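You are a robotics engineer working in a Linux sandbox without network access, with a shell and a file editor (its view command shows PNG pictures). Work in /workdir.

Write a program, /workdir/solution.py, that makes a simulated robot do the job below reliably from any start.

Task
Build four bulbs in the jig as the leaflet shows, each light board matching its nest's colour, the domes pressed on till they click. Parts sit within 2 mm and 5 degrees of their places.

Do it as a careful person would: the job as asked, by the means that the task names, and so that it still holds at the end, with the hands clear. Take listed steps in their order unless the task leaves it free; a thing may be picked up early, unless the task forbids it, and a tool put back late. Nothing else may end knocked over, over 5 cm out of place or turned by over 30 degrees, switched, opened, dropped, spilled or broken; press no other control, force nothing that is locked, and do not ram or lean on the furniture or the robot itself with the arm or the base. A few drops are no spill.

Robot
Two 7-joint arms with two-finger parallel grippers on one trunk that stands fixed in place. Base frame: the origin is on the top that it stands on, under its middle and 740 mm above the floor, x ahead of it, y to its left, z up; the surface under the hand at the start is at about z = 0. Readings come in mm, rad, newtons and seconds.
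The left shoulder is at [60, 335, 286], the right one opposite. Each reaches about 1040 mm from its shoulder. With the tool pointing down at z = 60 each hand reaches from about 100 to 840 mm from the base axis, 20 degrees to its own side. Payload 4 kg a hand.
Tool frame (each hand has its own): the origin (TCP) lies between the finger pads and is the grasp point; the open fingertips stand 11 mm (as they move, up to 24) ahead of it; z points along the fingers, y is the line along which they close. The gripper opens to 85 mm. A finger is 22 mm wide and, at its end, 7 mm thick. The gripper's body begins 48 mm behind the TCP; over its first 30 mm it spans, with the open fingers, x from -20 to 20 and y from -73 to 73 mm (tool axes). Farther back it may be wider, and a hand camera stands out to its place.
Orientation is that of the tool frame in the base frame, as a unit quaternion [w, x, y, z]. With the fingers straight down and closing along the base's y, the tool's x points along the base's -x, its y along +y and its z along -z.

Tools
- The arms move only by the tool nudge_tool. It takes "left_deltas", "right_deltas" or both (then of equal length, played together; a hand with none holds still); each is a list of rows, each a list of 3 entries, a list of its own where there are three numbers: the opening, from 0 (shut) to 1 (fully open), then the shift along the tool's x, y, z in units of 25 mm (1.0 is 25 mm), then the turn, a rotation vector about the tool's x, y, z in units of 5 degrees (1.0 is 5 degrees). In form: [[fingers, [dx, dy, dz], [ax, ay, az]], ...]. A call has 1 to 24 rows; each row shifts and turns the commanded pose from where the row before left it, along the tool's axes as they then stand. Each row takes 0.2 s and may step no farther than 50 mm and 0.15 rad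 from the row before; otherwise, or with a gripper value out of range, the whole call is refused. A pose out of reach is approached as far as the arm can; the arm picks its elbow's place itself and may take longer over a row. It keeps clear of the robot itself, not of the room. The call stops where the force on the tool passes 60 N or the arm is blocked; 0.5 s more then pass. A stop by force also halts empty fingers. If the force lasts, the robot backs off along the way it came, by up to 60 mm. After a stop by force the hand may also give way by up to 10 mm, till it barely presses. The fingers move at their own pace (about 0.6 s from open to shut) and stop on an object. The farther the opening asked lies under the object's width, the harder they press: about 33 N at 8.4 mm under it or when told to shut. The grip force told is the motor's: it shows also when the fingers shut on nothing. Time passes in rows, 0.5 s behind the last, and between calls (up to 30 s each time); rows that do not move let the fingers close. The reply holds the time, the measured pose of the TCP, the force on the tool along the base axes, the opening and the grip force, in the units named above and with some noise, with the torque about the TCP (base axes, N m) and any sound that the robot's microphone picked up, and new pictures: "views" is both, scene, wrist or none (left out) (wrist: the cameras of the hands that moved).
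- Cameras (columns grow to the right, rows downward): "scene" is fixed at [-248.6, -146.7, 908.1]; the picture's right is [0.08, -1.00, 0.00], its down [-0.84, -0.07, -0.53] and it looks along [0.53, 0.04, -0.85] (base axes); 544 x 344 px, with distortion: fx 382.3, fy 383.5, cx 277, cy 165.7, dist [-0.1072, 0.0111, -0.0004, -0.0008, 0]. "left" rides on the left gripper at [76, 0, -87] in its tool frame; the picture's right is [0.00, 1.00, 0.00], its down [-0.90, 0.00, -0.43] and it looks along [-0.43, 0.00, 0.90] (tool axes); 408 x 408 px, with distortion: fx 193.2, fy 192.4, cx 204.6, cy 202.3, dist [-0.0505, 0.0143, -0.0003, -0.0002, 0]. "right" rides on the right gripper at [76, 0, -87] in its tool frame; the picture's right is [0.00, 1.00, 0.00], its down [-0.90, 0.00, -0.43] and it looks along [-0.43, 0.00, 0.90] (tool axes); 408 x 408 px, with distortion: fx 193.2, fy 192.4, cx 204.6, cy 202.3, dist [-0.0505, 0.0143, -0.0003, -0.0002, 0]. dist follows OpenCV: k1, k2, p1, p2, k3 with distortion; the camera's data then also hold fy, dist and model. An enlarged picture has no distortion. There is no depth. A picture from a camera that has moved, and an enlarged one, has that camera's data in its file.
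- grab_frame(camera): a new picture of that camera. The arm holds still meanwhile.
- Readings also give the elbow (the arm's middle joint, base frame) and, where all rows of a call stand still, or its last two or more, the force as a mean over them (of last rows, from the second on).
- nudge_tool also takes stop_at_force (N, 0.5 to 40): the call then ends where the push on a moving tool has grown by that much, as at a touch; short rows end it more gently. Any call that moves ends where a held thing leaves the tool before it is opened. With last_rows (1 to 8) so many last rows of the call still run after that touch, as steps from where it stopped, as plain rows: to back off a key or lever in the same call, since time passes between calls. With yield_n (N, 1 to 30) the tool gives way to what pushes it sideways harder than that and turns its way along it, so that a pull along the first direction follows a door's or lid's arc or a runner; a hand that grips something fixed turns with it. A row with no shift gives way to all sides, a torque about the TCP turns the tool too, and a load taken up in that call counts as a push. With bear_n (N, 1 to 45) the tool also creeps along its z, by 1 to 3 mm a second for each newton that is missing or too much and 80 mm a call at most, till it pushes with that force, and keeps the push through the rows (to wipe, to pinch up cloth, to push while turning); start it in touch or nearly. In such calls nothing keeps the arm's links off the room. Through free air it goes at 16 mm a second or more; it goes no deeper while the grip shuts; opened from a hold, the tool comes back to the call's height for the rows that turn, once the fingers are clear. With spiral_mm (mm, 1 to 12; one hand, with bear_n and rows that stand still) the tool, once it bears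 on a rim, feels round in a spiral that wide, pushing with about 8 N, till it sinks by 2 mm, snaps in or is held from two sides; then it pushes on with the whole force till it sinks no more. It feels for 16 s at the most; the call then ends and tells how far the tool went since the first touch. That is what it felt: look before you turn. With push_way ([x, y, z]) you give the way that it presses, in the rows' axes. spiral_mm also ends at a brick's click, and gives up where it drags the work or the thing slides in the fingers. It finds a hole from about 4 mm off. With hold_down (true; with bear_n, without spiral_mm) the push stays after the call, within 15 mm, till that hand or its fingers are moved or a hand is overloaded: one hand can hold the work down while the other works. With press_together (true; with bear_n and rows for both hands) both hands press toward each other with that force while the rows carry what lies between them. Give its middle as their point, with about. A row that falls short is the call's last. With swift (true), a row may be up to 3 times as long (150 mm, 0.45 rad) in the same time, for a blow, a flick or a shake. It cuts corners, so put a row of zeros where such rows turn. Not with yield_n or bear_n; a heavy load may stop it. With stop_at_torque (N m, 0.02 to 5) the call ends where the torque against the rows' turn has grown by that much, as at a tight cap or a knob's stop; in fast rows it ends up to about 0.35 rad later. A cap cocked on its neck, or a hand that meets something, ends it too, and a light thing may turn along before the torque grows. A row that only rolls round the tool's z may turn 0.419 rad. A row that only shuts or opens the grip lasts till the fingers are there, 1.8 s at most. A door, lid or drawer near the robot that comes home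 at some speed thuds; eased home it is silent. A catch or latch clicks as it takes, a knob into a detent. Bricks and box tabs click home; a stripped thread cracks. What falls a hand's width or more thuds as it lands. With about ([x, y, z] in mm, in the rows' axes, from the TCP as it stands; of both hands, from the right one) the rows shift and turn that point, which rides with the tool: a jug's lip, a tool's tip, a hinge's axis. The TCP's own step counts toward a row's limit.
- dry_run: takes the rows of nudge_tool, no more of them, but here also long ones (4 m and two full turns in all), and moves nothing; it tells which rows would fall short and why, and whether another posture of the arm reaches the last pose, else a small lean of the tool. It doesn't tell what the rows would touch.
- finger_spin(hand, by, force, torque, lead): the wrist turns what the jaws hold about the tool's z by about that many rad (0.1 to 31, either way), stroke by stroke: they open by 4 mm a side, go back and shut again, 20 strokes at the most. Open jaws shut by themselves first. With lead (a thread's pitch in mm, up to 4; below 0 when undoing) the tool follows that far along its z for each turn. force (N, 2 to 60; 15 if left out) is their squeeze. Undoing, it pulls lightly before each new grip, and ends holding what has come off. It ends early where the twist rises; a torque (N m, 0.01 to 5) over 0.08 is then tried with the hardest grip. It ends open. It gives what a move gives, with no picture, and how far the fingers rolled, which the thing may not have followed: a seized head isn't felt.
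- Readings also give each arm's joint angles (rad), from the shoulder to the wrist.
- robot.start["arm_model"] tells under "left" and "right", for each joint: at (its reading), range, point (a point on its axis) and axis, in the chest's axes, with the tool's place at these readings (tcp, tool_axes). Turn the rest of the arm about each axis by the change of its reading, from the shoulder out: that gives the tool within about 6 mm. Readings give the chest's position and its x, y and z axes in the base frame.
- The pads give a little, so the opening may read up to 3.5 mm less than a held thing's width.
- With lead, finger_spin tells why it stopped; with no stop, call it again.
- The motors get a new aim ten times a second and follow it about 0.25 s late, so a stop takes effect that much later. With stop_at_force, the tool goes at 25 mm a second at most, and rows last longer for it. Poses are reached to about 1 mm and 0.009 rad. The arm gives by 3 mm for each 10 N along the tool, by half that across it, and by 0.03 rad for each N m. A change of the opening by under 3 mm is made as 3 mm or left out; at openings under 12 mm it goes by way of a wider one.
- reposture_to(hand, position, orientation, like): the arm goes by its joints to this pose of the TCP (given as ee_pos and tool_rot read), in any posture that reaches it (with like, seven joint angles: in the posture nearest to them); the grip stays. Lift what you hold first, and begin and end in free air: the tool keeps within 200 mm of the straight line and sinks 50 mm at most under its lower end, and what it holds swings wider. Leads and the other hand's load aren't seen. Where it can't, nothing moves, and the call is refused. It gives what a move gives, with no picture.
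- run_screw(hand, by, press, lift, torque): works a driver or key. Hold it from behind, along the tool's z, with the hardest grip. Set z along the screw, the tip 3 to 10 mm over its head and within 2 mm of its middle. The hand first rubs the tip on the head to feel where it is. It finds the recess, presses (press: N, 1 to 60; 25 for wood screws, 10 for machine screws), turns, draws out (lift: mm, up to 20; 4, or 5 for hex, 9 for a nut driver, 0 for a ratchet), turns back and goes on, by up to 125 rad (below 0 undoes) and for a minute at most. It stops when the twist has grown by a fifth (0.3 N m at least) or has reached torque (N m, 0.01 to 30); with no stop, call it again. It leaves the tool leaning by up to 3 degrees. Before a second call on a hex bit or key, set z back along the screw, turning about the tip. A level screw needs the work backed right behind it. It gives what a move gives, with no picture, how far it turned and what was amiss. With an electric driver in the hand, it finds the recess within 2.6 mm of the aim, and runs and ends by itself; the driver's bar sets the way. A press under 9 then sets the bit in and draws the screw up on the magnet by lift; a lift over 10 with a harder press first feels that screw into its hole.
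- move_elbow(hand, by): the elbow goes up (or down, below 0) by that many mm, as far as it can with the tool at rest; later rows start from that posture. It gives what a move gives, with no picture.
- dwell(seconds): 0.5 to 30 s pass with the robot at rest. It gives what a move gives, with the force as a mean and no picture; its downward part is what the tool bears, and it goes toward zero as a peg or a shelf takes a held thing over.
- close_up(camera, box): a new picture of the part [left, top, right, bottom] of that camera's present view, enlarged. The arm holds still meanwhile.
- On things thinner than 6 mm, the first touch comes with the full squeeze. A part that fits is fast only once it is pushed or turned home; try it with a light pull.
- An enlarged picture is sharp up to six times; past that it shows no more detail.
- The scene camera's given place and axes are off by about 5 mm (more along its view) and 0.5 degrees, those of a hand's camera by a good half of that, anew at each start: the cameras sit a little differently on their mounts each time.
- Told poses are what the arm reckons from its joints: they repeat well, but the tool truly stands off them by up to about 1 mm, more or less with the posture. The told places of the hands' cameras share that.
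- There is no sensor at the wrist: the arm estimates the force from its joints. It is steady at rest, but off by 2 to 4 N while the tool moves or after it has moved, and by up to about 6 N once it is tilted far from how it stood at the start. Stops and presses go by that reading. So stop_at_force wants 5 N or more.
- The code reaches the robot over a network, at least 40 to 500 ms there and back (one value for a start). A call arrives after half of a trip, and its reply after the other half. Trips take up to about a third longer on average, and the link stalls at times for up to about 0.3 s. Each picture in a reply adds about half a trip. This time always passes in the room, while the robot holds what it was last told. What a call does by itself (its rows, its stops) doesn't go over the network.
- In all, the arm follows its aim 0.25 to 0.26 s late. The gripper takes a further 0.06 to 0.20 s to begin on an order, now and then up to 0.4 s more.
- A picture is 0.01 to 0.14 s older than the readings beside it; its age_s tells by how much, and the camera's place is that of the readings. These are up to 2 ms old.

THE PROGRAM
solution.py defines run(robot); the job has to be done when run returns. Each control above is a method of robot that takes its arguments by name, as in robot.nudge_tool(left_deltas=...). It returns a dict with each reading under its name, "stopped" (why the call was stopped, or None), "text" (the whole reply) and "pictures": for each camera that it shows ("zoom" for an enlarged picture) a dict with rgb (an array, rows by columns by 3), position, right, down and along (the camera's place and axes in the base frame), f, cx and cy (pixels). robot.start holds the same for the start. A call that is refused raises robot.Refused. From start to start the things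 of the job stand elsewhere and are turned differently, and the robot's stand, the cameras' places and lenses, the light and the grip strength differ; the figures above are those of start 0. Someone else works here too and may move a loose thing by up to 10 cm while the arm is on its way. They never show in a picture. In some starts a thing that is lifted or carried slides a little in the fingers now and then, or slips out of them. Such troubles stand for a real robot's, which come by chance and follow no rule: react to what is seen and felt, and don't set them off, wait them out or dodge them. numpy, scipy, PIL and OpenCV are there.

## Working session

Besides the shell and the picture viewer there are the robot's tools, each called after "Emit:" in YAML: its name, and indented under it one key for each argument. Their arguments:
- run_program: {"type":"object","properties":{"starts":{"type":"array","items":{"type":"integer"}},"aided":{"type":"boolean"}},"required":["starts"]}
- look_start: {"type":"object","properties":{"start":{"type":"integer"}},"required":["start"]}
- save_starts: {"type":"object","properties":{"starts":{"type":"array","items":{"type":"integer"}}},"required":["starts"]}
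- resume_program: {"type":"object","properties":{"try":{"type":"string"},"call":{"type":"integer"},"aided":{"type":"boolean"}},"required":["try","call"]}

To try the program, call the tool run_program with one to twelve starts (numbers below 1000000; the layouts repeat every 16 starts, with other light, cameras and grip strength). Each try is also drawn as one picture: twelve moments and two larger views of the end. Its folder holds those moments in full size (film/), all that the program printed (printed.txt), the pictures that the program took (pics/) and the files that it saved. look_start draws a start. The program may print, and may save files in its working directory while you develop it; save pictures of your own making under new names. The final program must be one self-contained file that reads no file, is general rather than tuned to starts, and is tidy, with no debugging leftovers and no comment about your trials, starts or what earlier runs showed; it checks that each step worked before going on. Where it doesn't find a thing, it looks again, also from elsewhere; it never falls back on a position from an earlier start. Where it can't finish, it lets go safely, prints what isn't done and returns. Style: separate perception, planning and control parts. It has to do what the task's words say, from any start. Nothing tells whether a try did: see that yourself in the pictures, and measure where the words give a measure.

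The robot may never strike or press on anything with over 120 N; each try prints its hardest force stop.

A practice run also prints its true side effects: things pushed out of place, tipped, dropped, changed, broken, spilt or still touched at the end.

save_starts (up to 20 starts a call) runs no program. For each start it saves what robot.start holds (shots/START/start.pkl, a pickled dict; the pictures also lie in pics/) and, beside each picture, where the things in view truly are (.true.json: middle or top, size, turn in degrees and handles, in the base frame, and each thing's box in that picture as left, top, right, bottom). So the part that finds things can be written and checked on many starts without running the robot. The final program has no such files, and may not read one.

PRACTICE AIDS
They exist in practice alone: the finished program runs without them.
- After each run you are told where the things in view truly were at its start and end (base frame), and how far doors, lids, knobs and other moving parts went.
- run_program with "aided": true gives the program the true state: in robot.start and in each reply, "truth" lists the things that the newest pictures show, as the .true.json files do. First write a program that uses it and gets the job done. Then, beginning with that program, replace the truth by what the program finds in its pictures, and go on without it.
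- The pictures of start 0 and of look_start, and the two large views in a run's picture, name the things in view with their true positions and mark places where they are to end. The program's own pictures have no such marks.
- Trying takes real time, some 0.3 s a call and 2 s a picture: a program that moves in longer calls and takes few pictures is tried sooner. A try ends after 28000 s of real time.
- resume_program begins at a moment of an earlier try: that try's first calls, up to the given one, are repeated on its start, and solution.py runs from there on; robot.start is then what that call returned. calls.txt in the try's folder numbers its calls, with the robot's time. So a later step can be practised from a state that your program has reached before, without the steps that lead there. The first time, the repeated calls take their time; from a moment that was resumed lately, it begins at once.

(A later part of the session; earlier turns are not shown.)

```bash
cd /workdir && ls -la . src dev && wc -l src/* && cat src/a_head.py src/b_models.py
```

```text
.:
total 72
drwxr-xr-x  9 agent agent  4096 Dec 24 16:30 .
drwxr-xr-x 22 root  root   4096 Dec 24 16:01 ..
drwxr-xr-x  2 agent agent  4096 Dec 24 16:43 __pycache__
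drwxr-xr-x  2 agent agent  4096 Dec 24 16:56 dev
drwxr-xr-x  2 agent agent  4096 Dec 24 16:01 pics
drwxr-xr-x 29 agent agent  4096 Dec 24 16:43 runs
drwxr-xr-x 18 agent agent  4096 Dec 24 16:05 shots
-rw-r--r--  1 agent agent 32071 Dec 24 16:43 solution.py
drwxr-xr-x  2 agent agent  4096 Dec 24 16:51 src
drwxr-xr-x  3 agent agent  4096 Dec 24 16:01 start0

dev:
total 84
drwxr-xr-x 2 agent agent 4096 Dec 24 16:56 .
drwxr-xr-x 9 agent agent 4096 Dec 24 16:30 ..
-rw-r--r-- 1 agent agent 2751 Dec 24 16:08 base.py
-rwxr-xr-x 1 agent agent  237 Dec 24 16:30 build.sh
-rw-r--r-- 1 agent agent  756 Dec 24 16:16 cam.py
-rw-r--r-- 1 agent agent  841 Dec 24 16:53 crops.py
-rw-r--r-- 1 agent agent  239 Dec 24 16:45 data.py
-rw-r--r-- 1 agent agent 2112 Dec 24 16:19 k2.py
-rw-r--r-- 1 agent agent 1714 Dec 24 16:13 kin.py
-rw-r--r-- 1 agent agent  691 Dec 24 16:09 mont.py
-rw-r--r-- 1 agent agent 1189 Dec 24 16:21 rect.py
-rw-r--r-- 1 agent agent  709 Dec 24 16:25 t1.py
-rw-r--r-- 1 agent agent 1893 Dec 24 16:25 t2.py
-rw-r--r-- 1 agent agent  793 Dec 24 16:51 t_bench.py
-rw-r--r-- 1 agent agent 1723 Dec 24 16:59 t_parts.py
-rw-r--r-- 1 agent agent 1070 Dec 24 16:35 truth.py
-rw-r--r-- 1 agent agent  929 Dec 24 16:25 util.py
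-rw-r--r-- 1 agent agent 4396 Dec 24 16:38 x_phys.py
-rw-r--r-- 1 agent agent  735 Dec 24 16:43 x_press.py
-rw-r--r-- 1 agent agent  808 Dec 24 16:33 x_survey.py

src:
total 72
drwxr-xr-x 2 agent agent  4096 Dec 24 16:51 .
drwxr-xr-x 9 agent agent  4096 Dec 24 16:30 ..
-rw-r--r-- 1 agent agent  2331 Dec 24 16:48 a_head.py
-rw-r--r-- 1 agent agent 10122 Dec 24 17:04 b_models.py
-rw-r--r-- 1 agent agent  8338 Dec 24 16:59 c_fit.py
-rw-r--r-- 1 agent agent  7919 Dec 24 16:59 d_bench.py
-rw-r--r-- 1 agent agent  7799 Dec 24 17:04 d_parts.py
-rw-r--r-- 1 agent agent  3078 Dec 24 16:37 e_close.py
-rw-r--r-- 1 agent agent  6393 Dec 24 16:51 f_kin.py
-rw-r--r-- 1 agent agent  4581 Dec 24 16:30 h_arm.py
   89 src/a_head.py
  230 src/b_models.py
  163 src/c_fit.py
  158 src/d_bench.py
  154 src/d_parts.py
   65 src/e_close.py
  128 src/f_kin.py
  103 src/h_arm.py
 1090 total
"""Builds four bulbs in the jig, step by step as the leaflet shows.

The file has five parts: models of the things, perception, planning, control and the job itself.
Lengths are in mm, angles in rad, forces in N; places are in the base frame unless said otherwise.
"""
import itertools
from dataclasses import dataclass, field

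import cv2
import numpy as np
from scipy.optimize import least_squares
from scipy.spatial.transform import Rotation

# ======================================================================================
# Geometry
# ======================================================================================

X, Y, UP = np.eye(3)
TOOL_DOWN = np.diag([-1.0, 1.0, -1.0])


def unit(v):
    return v / np.maximum(np.linalg.norm(v, axis=-1, keepdims=True), 1e-12)


def wrap(angle):
    return (angle + np.pi) % (2 * np.pi) - np.pi


def turn(rotvec):
    return Rotation.from_rotvec(rotvec).as_matrix()


def heading(angle):
    return np.array([np.cos(angle), np.sin(angle), 0.0])


def angle_between(a, b):
    return float(np.arccos(np.clip(unit(a) @ unit(b), -1, 1)))


def turn_onto(a, b):
    """The smallest rotation that takes direction a to direction b."""
    return turn(unit(np.cross(a, b) + 1e-12 * X) * angle_between(a, b))


def tool_axes(yaw, pitch=0.0):
    """Tool axes for a hand whose camera faces the heading yaw; pitch lifts the fingertips that way."""
    return turn(yaw * UP) @ TOOL_DOWN @ turn(-pitch * Y)


def flat_distance(a, b):
    return float(np.linalg.norm((a - b)[:2]))


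@dataclass
class Pose:
    """A frame: its origin, and its axes as the columns of rot."""
    pos: np.ndarray
    rot: np.ndarray

    def __matmul__(self, other):
        return Pose(self.apply(other.pos), self.rot @ other.rot)

    def apply(self, points):
        return points @ self.rot.T + self.pos

    def local(self, points):
        return (points - self.pos) @ self.rot

    def inverse(self):
        return Pose(-self.pos @ self.rot, self.rot.T)

    def shifted(self, by):
        return Pose(self.pos + by, self.rot)

    @property
    def axis(self):
        return self.rot[:, 2]


def standing(x, y, z=0.0, angle=0.0):
    return Pose(np.array([x, y, z], float), turn(angle * UP))


def grid(*axes):
    return np.stack(np.meshgrid(*axes), -1).reshape(-1, len(axes)).astype(float)


# ======================================================================================
# Models of the things
# ======================================================================================

class Shape:
    """A round body, given by the (radius, height) outline of its half section, anticlockwise."""
    CELL = 0.25

    def __init__(self, outline, creases=()):
        self.outline = np.array(outline, float)
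        self.creases = np.array(creases, float).reshape(-1, 2)
        self.radius, self.height = self.outline.max(0)
        mirrored = self.outline * [-1, 1]
        width = int((self.radius + 2) / self.CELL)
        solid = np.zeros((int((self.height + 4) / self.CELL), 2 * width), np.uint8)
        for half in (self.outline, mirrored):
            cv2.fillPoly(solid, [np.round((half + [0, 2]) / self.CELL + [width, 0]).astype(np.int32)], 1)
        self.solid = cv2.erode(solid, np.ones((3, 3), np.uint8))[:, width:].astype(bool)

    def contains(self, points):
        row = np.round((points[..., 2] + 2) / self.CELL).astype(int).clip(0, self.solid.shape[0] - 1)
        col = np.round(np.hypot(points[..., 0], points[..., 1]) / self.CELL).astype(int)
        return self.solid[row, col.clip(0, self.solid.shape[1] - 1)]

    def edges(self, eye, spacing):
        """Points and directions of the creases and outlines that are seen from eye (own frame)."""
        points, directions = [], []
        side = np.diff(self.outline, axis=0)
        length = np.linalg.norm(side, axis=1)
        normal = side[:, ::-1] * [1, -1] / length[:, None]
        level = (normal * (self.outline[:-1] - [0, eye[2]])).sum(1)
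        away, bearing = np.hypot(eye[0], eye[1]) + 1e-9, np.arctan2(eye[1], eye[0])

        def add_ring(radius, height, between=None):
            phi = np.linspace(-np.pi, np.pi, max(8, int(2 * np.pi * radius / spacing)), endpoint=False)
            if between:
                facing = [normal[k, 0] * away * np.cos(phi) > level[k] for k in between]
                phi = phi[facing[0] != facing[1]]
            c, s = np.cos(phi + bearing), np.sin(phi + bearing)
            points.append(np.stack([radius * c, radius * s, height + 0 * c], 1))
            directions.append(np.stack([-s, c, 0 * c], 1))

        for radius, height in self.creases:
            add_ring(radius, height)
        for k in range(1, len(side)):
            if not (np.abs(self.creases - self.outline[k]).sum(1) < 0.1).any():
                add_ring(*self.outline[k], between=(k - 1, k))
        for k in np.flatnonzero((normal[:, 0] > 0.05) & (np.abs(level) < np.abs(normal[:, 0]) * away)):
            count = max(1, int(length[k] / spacing))
            along = self.outline[k] + side[k] * (np.arange(count)[:, None] + 0.5) / count
            for sign in (-1, 1):
                out = heading(bearing + sign * np.arccos(level[k] / (normal[k, 0] * away)))
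                points.append(along[:, :1] * out + along[:, 1:] * UP)
                directions.append(np.tile(unit(side[k, 0] * out + side[k, 1] * UP), (count, 1)))
        points, directions = np.vstack(points), np.vstack(directions)
        sight = unit(eye - points)
        hidden = self.contains(points[:, None] + sight[:, None] * np.arange(0.8, 70, 0.8)[:, None]).any(1)
        keep = ~hidden & (np.abs((sight * directions).sum(1)) < 0.97)
        return points[keep], directions[keep]


def dome_outline():
    arc = np.radians(np.arange(0, 91, 7.5))
    return [(0, 0), (26.3, 0), (27.1, 6), (27.5, 12)] + list(zip(27.5 * np.cos(arc), 17 + 27.5 * np.sin(arc)))


SHAPES = {
    "nest": Shape([(13.5, 0), (19, 0), (19, 22), (15, 22), (13.5, 20), (13.5, 0)],
                  [(19, 22), (15, 22), (13.5, 20)]),
    "housing": Shape([(0, 0), (8, 0), (13, 6), (13, 24), (18, 36), (26, 54), (26, 56), (23.1, 56),
                      (23.1, 61.2), (22.4, 62), (21.3, 62), (20.5, 61.2), (20.5, 56), (17.5, 56),
                      (10.5, 26), (10.5, 14), (0, 14)],
                     [(26, 56), (22.4, 62), (21.3, 62), (20.5, 56), (17.5, 56)]),
    "driver": Shape([(0, 0), (9, 0), (10, 1), (10, 29.3), (8, 30), (8, 39), (0, 39)], [(10, 29.3)]),
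    "sink": Shape([(0, 0), (20, 0), (20, 14), (18.5, 14), (17.5, 12.6), (17.5, 11), (0, 11)],
                  [(20, 14), (18.5, 14), (17.5, 11)]),
    "board": Shape([(0, 0), (17, 0), (17, 1.6), (7, 1.6), (7, 12.6), (6.3, 13.4), (0, 13.4)],
                   [(17, 1.6), (6.3, 13.4), (7, 1.6)]),
    "dome": Shape(dome_outline()),
}

RESTING_TILTS = {"housing": (0, 73, 180), "driver": (0, 90), "sink": (0,), "board": (0,), "dome": (0, 180)}

NEST_FLOOR, NEST_PITCH = 10.0, 80.0
JIG_PLATE, LABEL_OFFSET = ((-170, -52), (170, 32)), -38.0
TRAY_PLATE, TRAY_FLOOR, TRAY_TOP = ((-74, -74), (74, 74)), 6.0, 24.0
LEAFLET_WIDTH, LEAFLET_TOP, LEAFLET_DEPTH = 420.0, (149.0, 257.0), 175.0
FINGER_HALF_WIDTH, FULL_OPENING = 11.0, 85.0


def fingertip_reach(opening):
    """How far the fingertips stand ahead of the TCP."""
    return 24.0 - 57.0 + np.sqrt(57.0 ** 2 - (opening / 2 - 5.8) ** 2)


def rim_points(kind, count):
    """Points on the rims that span a part, in its own frame."""
    outline = SHAPES[kind].outline
    rims = outline[cv2.convexHull(outline.astype(np.float32), returnPoints=False)[:, 0]]
    return np.array([r * heading(a) + z * UP for r, z in rims for a in np.arange(count) * 2 * np.pi / count])


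def resting_poses(kind):
    """The ways in which a part can lie on a level top, with its middle over the origin."""
    poses = []
    for tilt in np.radians(RESTING_TILTS[kind]):
        for yaw in np.arange(16) * np.pi / 8 if np.sin(tilt) > 0.1 else [0.0]:
            rot = turn(yaw * UP) @ turn(tilt * Y)
            pos = -rot[:, 2] * SHAPES[kind].height / 2
            pos[2] = -(rim_points(kind, 16) @ rot[2]).min()
            poses.append(Pose(pos, rot))
    return poses


def to_box(points, low, high):
    beyond = np.maximum(np.array(low) - points, points - np.array(high))
    return np.linalg.norm(np.maximum(beyond, 0), axis=-1) + np.minimum(beyond.max(-1), 0)


def to_cylinder(points, radius, bottom, top):
    section = np.stack([np.hypot(points[..., 0], points[..., 1]), points[..., 2]], -1)
    return to_box(section, (-radius, bottom), (radius, top))


def to_rod(points, start, end, radius):
    start, along = np.array(start, float), np.subtract(end, start)
    share = np.clip((points - start) @ along / (along @ along), 0, 1)
    return np.linalg.norm(points - start - share[..., None] * along, axis=-1) - radius


def to_trunk(points):
    """Distance to the robot's trunk: a foot, a bracket, a leaning mast and its head."""
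    return np.minimum.reduce([
        to_cylinder(points, 52, -50, 47), to_cylinder(points, 42, 0, 90),
        to_box(points, (-116, -29, 82), (80, 29, 110)),
        to_rod(points, (0, 0, 107), (-112, 0, 830), 21), to_rod(points, (-108, -40, 840), (-108, 40, 840), 80)])


def to_leaflet(points):
    back, top = LEAFLET_TOP
    front = points[..., 1:] @ unit(np.array([-top, back]))
    bounds = to_box(points, (-LEAFLET_WIDTH / 2, -5, -50), (LEAFLET_WIDTH / 2, LEAFLET_DEPTH, top + 5))
    return np.maximum(front, bounds)


def to_tray(points):
    (left, near), (right, far) = TRAY_PLATE
    return np.minimum(to_box(points, (left, near, -50), (right, far, TRAY_FLOOR)),
                      to_cylinder(np.abs(points) - [40, 40, 0], 19.5, -50, TRAY_TOP))


def to_jig(points):
    (left, near), (right, far) = JIG_PLATE
    folded = points.copy()
    folded[..., 0] = np.abs(np.abs(points[..., 0]) - NEST_PITCH) - NEST_PITCH / 2
    return np.minimum(to_box(points, (left, near, -50), (right, far, NEST_FLOOR)),
                      to_cylinder(folded, 19, 0, NEST_FLOOR + SHAPES["nest"].height))


@dataclass(eq=False)
class Part:
    kind: str
    pose: Pose
    colour: str = None
    score: float = 0.0

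    @property
    def middle(self):
        return self.pose.apply(SHAPES[self.kind].height / 2 * UP)

    @property
    def tilt(self):
        return angle_between(self.pose.axis, UP)

    @property
    def lying(self):
        return np.sin(self.tilt) > 0.1

    def distance(self, points):
        local, shape = self.pose.local(points), SHAPES[self.kind]
        if self.kind == "housing":
            return np.minimum.reduce([to_cylinder(local, 26, 44, 62), to_cylinder(local, 21.5, 30, 44),
                                      to_cylinder(local, 15.5, 0, 30)])
        if self.kind == "dome":
            return np.maximum(to_rod(local, (0, 0, 0), (0, 0, 17), 27.5), -local[..., 2])
        if self.kind == "board":
            return np.minimum(to_cylinder(local, 17, 0, 2), to_cylinder(local, 7, 0, shape.height))
        return to_cylinder(local, shape.radius, 0, shape.height + (self.kind == "driver"))


@dataclass(eq=False)
class Nest:
    pose: Pose
    colour: str
    holds: dict = field(default_factory=dict)


@dataclass
class Bench:
    """What is known of the bench. The y axes of wall and leaflet point into them."""
    columns: list
    leaflet: Pose = None
    wall: Pose = None
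    jig: Pose = None
    tray: Pose = None
    nests: list = field(default_factory=list)
    parts: list = field(default_factory=list)

    @property
    def built(self):
        return [part for nest in self.nests for part in nest.holds.values()]

    def to_tall(self, points):
        """Distance to the trunk, the arms' columns, the leaflet and the wall."""
        distances = [to_trunk(points)] + [to_cylinder(points - [x, y, 0], 52, -50, 290) for x, y in self.columns]
        if self.leaflet:
            distances += [to_leaflet(self.leaflet.local(points)), -self.wall.local(points)[..., 1]]
        return np.minimum.reduce(distances)

    def to_jig(self, points):
        return to_jig(self.jig.local(points)) if self.jig else np.full(points.shape[:-1], np.inf)

    def to_tray(self, points):
        return to_tray(self.tray.local(points)) if self.tray else np.full(points.shape[:-1], np.inf)

    def floor_at(self, point):
        """The height of the level top under a point."""
        return TRAY_FLOOR if self.to_tray(point * [1, 1, 0] - 20 * UP) < -8 else 0.0
```

```bash
cd /workdir && cat src/c_fit.py src/e_close.py
```

```text
# ======================================================================================
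# Perception: pictures, and fitting a shape to their edges
# ======================================================================================

class View:
    """An enlarged (distortion-free) picture, with the camera's told and corrected frames."""
    DIRECTIONS = 12

    def __init__(self, picture, correction=None):
        self.rgb = np.asarray(picture["rgb"])
        self.focal = float(picture["f"])
        self.centre = np.array([picture["cx"], picture["cy"]], float)
        self.told = camera_frame(picture)
        self.camera = self.told @ correction if correction else self.told
        self.cover, self.brightness, self.masks = None, None, {}
        self.log = cv2.GaussianBlur(np.log(self.rgb.astype(np.float32) + 12), (0, 0), 0.9)
        gx, gy = (cv2.Sobel(self.log, cv2.CV_32F, *d, scale=1 / 8) for d in ((1, 0), (0, 1)))
        self.tensor = np.stack([(gx * gx).mean(2), (gx * gy).mean(2), (gy * gy).mean(2)], 2)
        self.grain = max(0.012, 3 * float(np.sqrt(np.median(self.tensor[..., 0] + self.tensor[..., 2]))))
        angles = np.arange(self.DIRECTIONS) * np.pi / self.DIRECTIONS
        ridges = [cv2.morphologyEx(self.contrast(self.tensor, np.cos(a), np.sin(a)), cv2.MORPH_TOPHAT, np.ones((9, 9)))
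                  for a in angles]
        self.maps = np.stack([ridge / (cv2.dilate(ridge, np.ones((3, 3))) + self.grain) for ridge in ridges])
        self.maps[:, [0, -1]] = self.maps[:, :, [0, -1]] = 0

    @staticmethod
    def contrast(tensor, nx, ny):
        """The contrast of an edge with the normal (nx, ny)."""
        across = tensor[..., 0] * nx * nx + 2 * tensor[..., 1] * nx * ny + tensor[..., 2] * ny * ny
        along = tensor[..., 0] + tensor[..., 2] - across
        return np.maximum(np.sqrt(np.maximum(across, 0)) - np.sqrt(np.maximum(along, 0)), 0).astype(np.float32)

    def strength(self, contrast):
        """How plain an edge of this contrast is, from 0 to 1."""
        return contrast / (contrast + self.grain)

    def project(self, points):
        local = self.camera.local(points)
        return self.centre + self.focal * local[..., :2] / np.maximum(local[..., 2:], 1e-6)

    def ray(self, pixels):
        plane = (np.asarray(pixels, float) - self.centre) / self.focal
        return np.concatenate([plane, np.ones_like(plane[..., :1])], -1) @ self.camera.rot.T

    def on_level(self, pixels, height):
        ray = self.ray(pixels)
        return self.camera.pos + ray * (height - self.camera.pos[2]) / np.minimum(ray[..., 2:], -1e-6)

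    def inside(self, pixels, margin=2):
        return ((pixels >= margin) & (pixels < np.array(self.rgb.shape[1::-1]) - 1 - margin)).all(-1)

    def sample(self, image, pixels):
        grid = np.atleast_2d(pixels.astype(np.float32)).reshape(-1, pixels.shape[-2], 2)
        values = cv2.remap(image, grid, None, cv2.INTER_LINEAR, borderMode=cv2.BORDER_REPLICATE)
        return values.reshape(pixels.shape[:-1] + image.shape[2:])

    def lookup(self, image, pixels):
        """The image's nearest values; those of its border for pixels outside."""
        at = np.clip(pixels + 0.5, 0, np.array(image.shape[1::-1]) - 1).astype(int)
        return image[at[..., 1], at[..., 0]]

    def scale_at(self, point):
        """Pixels per mm."""
        return self.focal / self.camera.local(point)[2]


def camera_frame(picture):
    axes = np.array([picture[k] for k in ("right", "down", "along")], float).T
    return Pose(np.array(picture["position"], float), Rotation.from_matrix(axes).as_matrix())


@dataclass
class Outline:
    """Where a shape's edges should lie in a view."""
    points: np.ndarray
    pixels: np.ndarray
    normals: np.ndarray


@dataclass
class Fit:
    """A shape's pose, the share of its edges that were found, and those edges."""
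    pose: Pose
    support: float
    found: Outline = None


def outline_in(view, shape, pose, hidden=None, spacing=1.5):
    points, directions = shape.edges(pose.local(view.camera.pos), spacing)
    points, directions = pose.apply(points), directions @ pose.rot.T
    pixels = view.project(points)
    tangent = unit(view.project(points + 0.1 * directions) - pixels)
    keep = view.inside(pixels)
    if hidden:
        keep &= ~hidden(points)
    return Outline(points[keep], pixels[keep], tangent[keep, ::-1] * [1, -1])


def edge_scores(view, outline, shifts):
    """The mean edge strength along an outline, for each shift of it in the picture."""
    direction = np.arctan2(outline.normals[:, 1], outline.normals[:, 0])
    bins = np.round(direction * view.DIRECTIONS / np.pi).astype(int) % view.DIRECTIONS
    at = np.round(outline.pixels + shifts[:, None]).astype(int)
    rows, cols = at[..., 1].clip(0, view.rgb.shape[0] - 1), at[..., 0].clip(0, view.rgb.shape[1] - 1)
    return view.maps[bins, rows, cols].mean(1)


def slide_to_edges(view, shape, pose, moves, reach, hidden):
    """Searches up to reach mm around pose for the shift that lays the outline on most edges."""
    middle = pose.apply(0.7 * shape.height * UP)
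    scale = view.scale_at(middle)
    outline = outline_in(view, shape, pose, hidden, spacing=max(3.0, 2 / scale))
    if len(outline.points) < 8:
        return pose, 0.0
    steps = np.arange(-reach * scale, reach * scale + 0.01, 1.5 if scale > 2 else 1.0)
    shifts = grid(steps, steps)
    scores = edge_scores(view, outline, shifts)
    slope = (view.project(middle + moves) - view.project(middle)).T
    return pose.shifted(np.linalg.pinv(slope) @ shifts[scores.argmax()] @ moves), float(scores.max())


def nearest_edges(view, outline, reach):
    """For each outline point: the offset along its normal to the best edge near by, and its strength."""
    steps = np.arange(-reach - 0.5, reach + 0.51, 0.5)
    tensor = view.sample(view.tensor, outline.pixels[:, None] + steps[:, None] * outline.normals[:, None])
    profile = view.strength(view.contrast(tensor, outline.normals[:, :1], outline.normals[:, 1:]))
    profile = cv2.GaussianBlur(profile, (5, 1), 1.0, borderType=cv2.BORDER_REPLICATE)
    before, here, after = profile[:, :-2], profile[:, 1:-1], profile[:, 2:]
    peaks = np.where((here >= before) & (here > after), here, 0)
    best = (peaks * np.exp(-(steps[1:-1] / reach) ** 2)).argmax(1)
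    a, b, c = (v[np.arange(len(best)), best] for v in (before, here, after))
    fraction = np.clip(0.5 * (a - c) / np.minimum(a - 2 * b + c, -1e-6), -0.5, 0.5)
    return steps[1:-1][best] + 0.5 * fraction, peaks[np.arange(len(best)), best]


def fit_shape(view, shape, pose, moves, turns=(), reach=0.0, hidden=None):
    """Moves a shape along the directions moves, and about the axes turns, onto the picture's edges."""
    moves, turns = np.array(moves, float), np.array(turns, float).reshape(-1, 3)
    if reach:
        pose, _ = slide_to_edges(view, shape, pose, moves, reach, hidden)
    scale = view.scale_at(pose.pos)
    for window in (4.0, 4.0, 3.0, 2.5, 2.0, 2.0):
        outline = outline_in(view, shape, pose, hidden, spacing=max(1.2, 1.5 / scale))
        if len(outline.points) < 12:
            return Fit(pose, 0.0)
        offset, strength = nearest_edges(view, outline, max(1.5, window * min(1.0, scale / 4)))
        pivot = outline.points.mean(0)
        motions = [m + 0 * outline.points for m in moves]
        motions += [np.cross(t, outline.points - pivot) / shape.radius for t in turns]
        slope = np.stack([((view.project(outline.points + 0.1 * m) - outline.pixels) * outline.normals).sum(1)
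                          for m in motions], 1) / 0.1
        step = np.zeros(len(motions))
        for _ in range(4):
            weight = strength ** 2 / (1 + ((offset - slope @ step) / (0.3 * window)) ** 2)
            step = np.linalg.solve((slope.T * weight) @ slope + 0.02 * scale ** 2 * np.eye(len(step)),
                                   (slope.T * weight) @ offset)
        rot = turn(step[len(moves):] @ turns / shape.radius)
        pose = Pose(pivot + rot @ (pose.pos - pivot) + step[:len(moves)] @ moves, rot @ pose.rot)
    good = (strength > 0.3) & (np.abs(offset - slope @ step) < max(0.8, 0.25 * scale))
    found = outline.pixels + offset[:, None] * outline.normals
    return Fit(pose, float(good.mean()), Outline(outline.points[good], found[good], outline.normals[good]))


# ======================================================================================
# Perception: close looks with a hand's camera
# ======================================================================================

def hand_cover(view, tool, opening, held=None):
    """A test of which points the fingers, and a held part, hide from the hand's camera."""
    half, tip = opening / 2, fingertip_reach(opening)

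    def hidden(points):
        sight = points[:, None] + (view.camera.pos - points)[:, None] * np.linspace(0, 0.7, 60)[:, None]
        x, y, z = np.moveaxis(tool.local(sight), -1, 0)
        beside = np.abs(y) - half
        covered = (np.abs(x) < FINGER_HALF_WIDTH + 1) & (z < tip + 1) & (beside > -0.7) & (beside < 9 + (tip - z) / 4)
        covered |= (np.abs(x) < 22) & (z < tip - 42)
        if held:
            for aside in (-1.2, 1.2):
                covered |= SHAPES[held.kind].contains(held.pose.local(sight + aside * tool.rot[:, 0]))
                covered |= SHAPES[held.kind].contains(held.pose.local(sight + aside * tool.rot[:, 1]))
        return covered.any(1)

    return hidden


def nest_row(x, y, angle):
    return [standing(*(np.array([x, y, 0]) + (k - 1.5) * NEST_PITCH * heading(angle))[:2], NEST_FLOOR)
            for k in range(4)]


def calibrate(views, nests):
    """Finds how the camera sits on its mount, and where the nests are, from views from several sides.

    Returns the camera's correction, the nests' poses and the typical miss in mm.
    """
    along = nests[-1].pos - nests[0].pos
    guess = np.array([0, 0, 0, 0, 0, 0, *(nests[0].pos + along / 2)[:2], np.arctan2(along[1], along[0])])

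    def correction(values):
        return Pose(values[:3], turn(values[3:6]))

    def misses(values):
        row, parts = nest_row(*values[6:]), []
        for view in views:
            view.camera = view.told @ correction(values)
        for view, k, local, found in sightings:
            miss = ((view.project(row[k].apply(local)) - found.pixels) * found.normals).sum(1)
            parts.append(miss / view.scale_at(row[k].pos))
        return np.concatenate(parts)

    def cost(values):
        return np.concatenate([misses(values) / 2.0, values[:3] / 2.5, values[3:6] / 0.005])

    for reach in (7.0, 2.0):
        sightings = []
        for view, (k, nest) in itertools.product(views, enumerate(nest_row(*guess[6:]))):
            view.camera = view.told @ correction(guess)
            if view.inside(view.project(nest.apply(SHAPES["nest"].height * UP)), margin=15):
                fit = fit_shape(view, SHAPES["nest"], nest, (X, Y), reach=reach, hidden=view.cover)
                if fit.support > 0.35:
                    sightings.append((view, k, fit.pose.local(fit.found.points), fit.found))
        if len({id(view) for view, *_ in sightings}) < 2 or len(sightings) < 4:
            return None, nests, np.inf
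        guess = least_squares(cost, guess, loss="soft_l1", f_scale=0.5, x_scale="jac").x
    return correction(guess), nest_row(*guess[6:]), float(np.sqrt(np.mean(misses(guess) ** 2)))
```

```bash
cd /workdir && cat src/d_bench.py src/d_parts.py
```

```text
# ======================================================================================
# Perception: colours, and the things that stay on the bench
# ======================================================================================

def chroma(view):
    """Warmth (red over blue), greenness and brightness of each pixel, on a log scale."""
    red, green, blue = np.moveaxis(np.log(cv2.GaussianBlur(view.rgb.astype(np.float32), (0, 0), 1.2) + 4), 2, 0)
    return red - blue, green - (red + blue) / 2, (red + green + blue) / 3


def table_tint(views):
    """The warmth of the table top, the commonest of the bluer colours, as this camera shows it."""
    warmth = np.concatenate([chroma(view)[0][::4, ::4].ravel() for view in views])
    counts, edges = np.histogram(warmth[warmth < np.percentile(warmth, 60)], bins=100, range=(-1.5, 0.5))
    return float(edges[np.convolve(counts, np.hanning(9), "same").argmax()] + 0.01)


def sort_colours(view, tint):
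    """Gives a view its masks: for each class of colour, how far each pixel belongs to it, from 0 to 1."""
    def over(values, threshold, width):
        return np.clip((values - threshold) / width + 0.5, 0, 1)

    warmth, greenness, brightness = chroma(view)
    warmth = warmth - tint
    table = over(-np.abs(warmth - 0.02), -0.18, 0.08)
    sums = cv2.GaussianBlur(cv2.resize(np.dstack([table * brightness, table]), (32, 32), interpolation=cv2.INTER_AREA),
                            (0, 0), 3.0)
    level = (sums[..., 0] + 1e-3 * np.median(brightness)) / (sums[..., 1] + 1e-3)
    brightness = brightness - cv2.resize(level, brightness.shape[::-1])
    slope = np.sqrt(view.tensor[..., 0] + view.tensor[..., 2])
    busy = over(cv2.GaussianBlur(slope, (0, 0), 1.5), 0.025 + 0.4 * view.grain, 0.015)
    table *= (1 - over(brightness, 0.4, 0.2)) * (1 - busy * over(brightness, 0.03, 0.1))
    grey = np.maximum(over(warmth, 0.2, 0.08), over(brightness, 0.55, 0.2) * over(warmth, 0.05, 0.1))
    grey *= over(-warmth, -0.85, 0.15)
    light = grey * over(brightness, -0.05, 0.3)
    view.brightness = brightness
    view.masks = {
        "table": table,
        "grey": grey,
        "light": light,
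        "dark": grey * over(-brightness, 0.1, 0.2),
        "plain": light * over(-slope, -0.03 - 0.6 * view.grain, 0.02),
        "warm": over(warmth, 0.65, 0.3),
        "orange": over(warmth, 0.7, 0.3) * over(0.25 * (warmth + tint) - greenness, 0.0, 0.1),
        "blue": over(-warmth, -0.02, 0.15) * over(brightness, -0.25, 0.2) * (1 - table),
    }
    return view


def agreement(views, marks, places):
    """For each place (x, y, angle) of a thing: how well its marks (points, mask, sign) fit the views."""
    c, s = np.cos(places[:, 2:]), np.sin(places[:, 2:])
    total = np.zeros(len(places))
    for points, mask, sign in marks:
        x, y, z = points.T
        world = np.stack([places[:, :1] + c * x - s * y, places[:, 1:2] + s * x + c * y, z + 0 * c], -1)
        votes, seen = 0, 0
        for view in views:
            pixels = view.project(world)
            inside = view.inside(pixels)
            votes, seen = votes + inside * (2 * view.lookup(view.masks[mask], pixels) - 1), seen + inside
        total += sign * (votes / np.maximum(seen, 1)).mean(1)
    return total / sum(abs(sign) for _, _, sign in marks)


def find_place(views, marks, places, step):
    """The best pose for a thing with these marks(margin), searched from coarse to fine; and its score."""
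    rough = [(points[::1 + len(points) // 16], mask, sign) for points, mask, sign in marks(step / 2)]
    scores = np.concatenate([agreement(views, rough, batch) for batch in np.array_split(places, 20)])
    around = grid(*[(-1, 0, 1)] * 3) * [1, 1, 2 / np.ptp(rough[0][0][:, 0])]
    found = []
    for place in places[np.argsort(-scores)[:6]]:
        for size in step * 0.75 ** np.arange(2, 12):
            trials = place + size * around
            scores = agreement(views, marks(max(4.0, size)), trials)
            place = trials[scores.argmax()]
        found.append((scores.max(), place))
    score, (x, y, angle) = max(found, key=lambda entry: entry[0])
    return standing(x, y, angle=angle), score


def border(low, high, margin, height=0.0):
    """Points round a rectangle, margin outside of it."""
    (left, near), (right, far) = np.subtract(low, margin), np.add(high, margin)
    corners = np.array([(left, near), (right, near), (right, far), (left, far)])
    points = np.vstack([np.linspace(a, b, 12, endpoint=False) for a, b in zip(corners, np.roll(corners, -1, 0))])
    return np.column_stack([points, np.full(len(points), height)])


def label_points(k):
    return border((-28, -10), (28, 10), -2.0, NEST_FLOOR) + [(k - 1.5) * NEST_PITCH, LABEL_OFFSET, 0]


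def leaflet_marks(margin):
    length = np.hypot(*LEAFLET_TOP)
    lean = np.array([X, [0, *np.divide(LEAFLET_TOP, length)], 0 * UP])
    inner, outer = (border((-LEAFLET_WIDTH / 2, 0), (LEAFLET_WIDTH / 2, length), m) @ lean for m in (-margin, margin))
    return [(inner[inner[:, 2] < 150], "light", 1), (outer[outer[:, 2] < 150], "table", 1)]


def jig_marks(margin):
    labels = np.vstack([label_points(k)[::3] for k in range(4)])
    rings = np.vstack([[(k - 1.5) * NEST_PITCH, 0, 32] + 17 * heading(a) for k in range(4) for a in range(6)])
    return [(border(*JIG_PLATE, -margin, NEST_FLOOR), "table", -1), (border(*JIG_PLATE, margin), "table", 1),
            (labels, "grey", -0.5), (rings, "light", -0.5)]


def tray_marks(margin):
    return [(border(*TRAY_PLATE, -margin, TRAY_FLOOR), "dark", 1), (border(*TRAY_PLATE, margin), "table", 1)]


def find_wall(views, leaflet):
    """The table's back edge: the first line behind the leaflet with no table seen beyond it."""
    seen = [view.on_level(np.argwhere(cv2.erode(view.masks["table"], np.ones((9, 9)))[::4, ::4] > 0.9)[:, ::-1] * 4, 0)
            for view in views]
    seen = np.vstack(seen)
    seen = seen[np.linalg.norm(seen, axis=1) < 1100]
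    hull = cv2.convexHull(seen[:, :2].astype(np.float32), clockwise=False)[:, 0]
    sides = [standing(*a, angle=np.arctan2(*(a - b)[::-1])) for a, b in zip(hull, np.roll(hull, -1, 0))]
    lengths = np.linalg.norm(hull - np.roll(hull, -1, 0), axis=1)
    behind = [(length, side) for length, side in zip(lengths, sides)
              if angle_between(side.rot[:, 1], leaflet.rot[:, 1]) < 0.6 and side.local(leaflet.pos)[1] < -100]
    if behind:
        return max(behind, key=lambda entry: entry[0])[1]
    return leaflet.shifted(LEAFLET_DEPTH * leaflet.rot[:, 1])


def find_bench(views, bench):
    """Leaflet, wall, jig and tray, as far as the views show them."""
    def places(step, span, turns):
        spots = grid(np.arange(-100, 950, step), np.arange(-700, 450, step), np.arange(turns) * span / turns)
        points = spots * [1, 1, 0]
        shown = [v.inside(v.project(points)) * (1 - v.lookup(v.masks["table"], v.project(points))) for v in views]
        return spots[np.max(shown, 0) > 0.5]

    leaflet, score = find_place(views, leaflet_marks, places(40, 2 * np.pi, 24), 40)
    if score > 0.4:
        bench.leaflet, bench.wall = leaflet, find_wall(views, leaflet)
    jig, score2 = find_place(views, jig_marks, places(24, 2 * np.pi, 36), 24)
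    if score2 > 0.4:
        bench.jig = jig
    tray, score3 = find_place(views, tray_marks, places(30, np.pi / 2, 6), 30)
    if score3 > 0.3:
        bench.tray = tray
    bench.scores = score, score2, score3
    return bench


def label_colour(views, jig, k):
    """The colour of the label at nest k, or None."""
    votes = {"orange": 0.0, "blue": 0.0}
    for view, colour in itertools.product(views, votes):
        pixels = view.project(jig.apply(label_points(k)))
        votes[colour] += (view.lookup(view.masks[colour], pixels) * view.inside(pixels)).sum()
    best, other = sorted(votes, key=votes.get, reverse=True)
    return best if votes[best] > 10 + 3 * votes[other] else None


# ======================================================================================
# Perception: loose parts
# ======================================================================================

RESTING = {kind: resting_poses(kind) for kind in RESTING_TILTS}
RIMS = {kind: rim_points(kind, 16) for kind in RESTING_TILTS}
PAINTS = {"housing": ("light", 0.65), "dome": ("plain", 0.7), "sink": ("grey", 0.95), "driver": ("warm", 0.3),
          "orange": ("orange", 0.7), "blue": ("blue", 0.4)}
LIKELY = 0.22


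def silhouette(view, part):
    return cv2.convexHull(view.project(part.pose.apply(RIMS[part.kind])).astype(np.float32))[:, 0]


def probes(view, part):
    """Pixels inside a part's silhouette, pixels round it, and the share of it that is in the picture."""
    hull = silhouette(view, part)
    lengths = np.concatenate([[0], np.cumsum(np.linalg.norm(hull - np.roll(hull, -1, 0), axis=1))])
    ring = np.stack([np.interp(np.linspace(0, lengths[-1], 32, endpoint=False), lengths[:-1], column,
                               period=lengths[-1]) for column in hull.T], 1)
    shown, centre = view.inside(ring), ring.mean(0)
    spokes = ring[shown] - centre
    inner = np.vstack([centre + share * spokes for share in (0.4, 0.65, 0.85)])
    return inner, centre + spokes + unit(spokes) * (4 + 2.5 * view.scale_at(part.middle)), shown.mean()


def hollowness(view, part):
    """How much darker the middle of a part's top is than its rim; much for a housing, little for a dome."""
    ring = np.array([heading(a) for a in np.arange(24) * np.pi / 12])
    top = SHAPES[part.kind].height * (0.92 if part.kind == "housing" else 0.55) * UP
    rim, middle = (np.median(view.lookup(view.brightness, view.project(part.pose.apply(r * ring + top))))
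                   for r in (21.5, 11))
    return rim - middle


def likeness(view, part):
    """How much the view shows this part where it is said to be: by edges, colour and surroundings."""
    inner, outer, shown = probes(view, part)
    outline = outline_in(view, SHAPES[part.kind], part.pose, view.cover, max(2.0, 2 / view.scale_at(part.middle)))
    if shown < 0.6 or len(outline.points) < 8:
        return 0.0
    mask, enough = PAINTS[part.colour or part.kind]
    paint = min(1.0, view.lookup(view.masks[mask], inner).mean() / enough)
    if part.kind in ("housing", "dome") and part.tilt < 0.1:
        paint *= np.clip(0.75 + (hollowness(view, part) - 0.15) * (3 if part.kind == "housing" else -3), 0.2, 1)
    solid = 1 - view.lookup(view.masks["bare"], inner).mean()
    apart = min(1.0, view.lookup(view.masks["ground"], outer).mean() / 0.85)
    edges = edge_scores(view, outline, np.zeros((1, 2)))[0]
    return float(edges * paint * solid * apart * shown * (0.55 if part.tilt > 2.5 else 1.0))


def shows_gone(view, part):
    """Whether the view shows the bare table or tray where the part should be."""
    if view.camera.local(part.middle)[2] < 50:
        return False
    inner, _, shown = probes(view, part)
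    return shown > 0.5 and view.lookup(view.masks["bare"], inner).mean() > 0.65


def mark_backdrop(view, bench):
    """Adds masks of where the view shows the known things, and of what a part may be seen against."""
    size = view.rgb.shape[1::-1]
    across, down = ((np.arange(n // 4) + 0.5) * 4 - 0.5 for n in size)
    pixels = grid(across, down)
    levels = [z for z in (5, 20, 40, 60, 85, 110, 140, 170, 205, 240, 290, 350) if z < view.camera.pos[2] - 20]
    points = np.stack([view.on_level(pixels, z) for z in levels])
    tall = (bench.to_tall(points) < 3).any(0) | (np.linalg.norm(points[0] - view.camera.pos, axis=1) > 750)
    if view.cover:
        tall |= view.cover(points[0])
    jig = (bench.to_jig(points[:2]) < 3).any(0)
    for part in bench.built:
        jig |= (part.distance(points[:6]) < 4).any(0)
    tray = (bench.to_tray(points[:2]) < 3).any(0)
    tall, jig, tray = (cv2.resize(m.reshape(len(down), -1).astype(np.float32), size) for m in (tall, jig, tray))
    masks = view.masks
    masks["open"] = (1 - tall) * (1 - jig)
    masks["bare"] = np.maximum(masks["table"], masks["open"] * tray * masks["grey"] * (view.brightness < 0))
    masks["ground"] = np.maximum.reduce([masks["table"], 0.7 * tall, 0.9 * jig, tray * (1 - masks["light"] / 2)])


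def blob_middles(view, mask, least):
    """Pixels in the middle of the mask's patches that are at least so many mm in radius."""
    depth = cv2.distanceTransform(np.pad(mask > 0.5, 1).astype(np.uint8), cv2.DIST_L2, 5)[1:-1, 1:-1]
    peaks = np.argwhere((depth >= cv2.dilate(depth, np.ones((9, 9)))) & (depth > 1.5))
    middles = []
    for pixel in peaks[np.argsort(-depth[tuple(peaks.T)])][:, ::-1]:
        scale = view.scale_at(view.on_level(pixel, 20))
        if depth[tuple(pixel[::-1])] > least * scale and all(np.linalg.norm(pixel - m) > 16 * scale for m in middles):
            middles.append(pixel)
    return middles[:25]


def guesses(view):
    """Pixels that may show a part, each with the kinds and colours that it may be."""
    masks = view.masks
    warm = cv2.dilate(masks["warm"], np.ones((3, 3)))
    blue = cv2.morphologyEx(masks["blue"], cv2.MORPH_CLOSE, np.ones((7, 7)))
    for mask, least, sorts in (
            (masks["grey"] * (1 - masks["bare"]), 7, [("housing", None), ("dome", None), ("sink", None)]),
            (warm, 2, [("driver", None), ("board", "orange")]), (blue, 2, [("board", "blue")])):
        for pixel in blob_middles(view, mask * masks["open"], least):
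            yield pixel, sorts


def best_part_at(view, bench, pixel, kind, colour):
    """The resting pose of this kind of part that fits best round a pixel."""
    shape, trials = SHAPES[kind], []
    for rest in RESTING[kind]:
        rest = rest.shifted(bench.floor_at(view.on_level(pixel, shape.height / 2)) * UP)
        middle = Part(kind, rest).middle
        pose = rest.shifted(view.on_level(pixel, middle[2]) - middle)
        part = Part(kind, slide_to_edges(view, shape, pose, np.array([X, Y]), 16.0, view.cover)[0], colour)
        part.score = likeness(view, part)
        trials.append(part)
    trials = [part for part in sorted(trials, key=lambda part: -part.score)[:3] if part.score > LIKELY / 2]
    for part in trials:
        part.pose = fit_shape(view, shape, part.pose, (X, Y), [UP] if part.lying else [], hidden=view.cover).pose
        part.score = likeness(view, part)
    return max(trials, key=lambda part: part.score, default=None)


def overlap(view, part, other):
    """The share of the smaller of two parts' silhouettes that the larger one covers."""
    a, b = silhouette(view, part), silhouette(view, other)
    return cv2.intersectConvexConvex(a, b)[0] / min(cv2.contourArea(a), cv2.contourArea(b))


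def parts_in(view, bench):
    """The loose parts that one view shows."""
    mark_backdrop(view, bench)
    found = [best_part_at(view, bench, pixel, *sort) for pixel, sorts in guesses(view) for sort in sorts]
    parts = []
    for part in sorted(filter(None, found), key=lambda part: -part.score):
        if part.score > LIKELY and all(overlap(view, part, other) < 0.5 for other in parts + bench.built):
            parts.append(part)
    return parts


def clash(part, other):
    """Whether two sightings can't both be true."""
    return min(part.distance(other.middle), other.distance(part.middle)) < 6


def take_stock(bench, views):
    """Brings the list of loose parts up to date with new views."""
    seen = sorted((part for view in views for part in parts_in(view, bench)), key=lambda part: -part.score)
    parts = []
    for part in seen + bench.parts:
        if not any(clash(part, other) for other in parts) and not any(shows_gone(view, part) for view in views):
            parts.append(part)
    bench.parts = sorted(parts, key=lambda part: -part.score)
```

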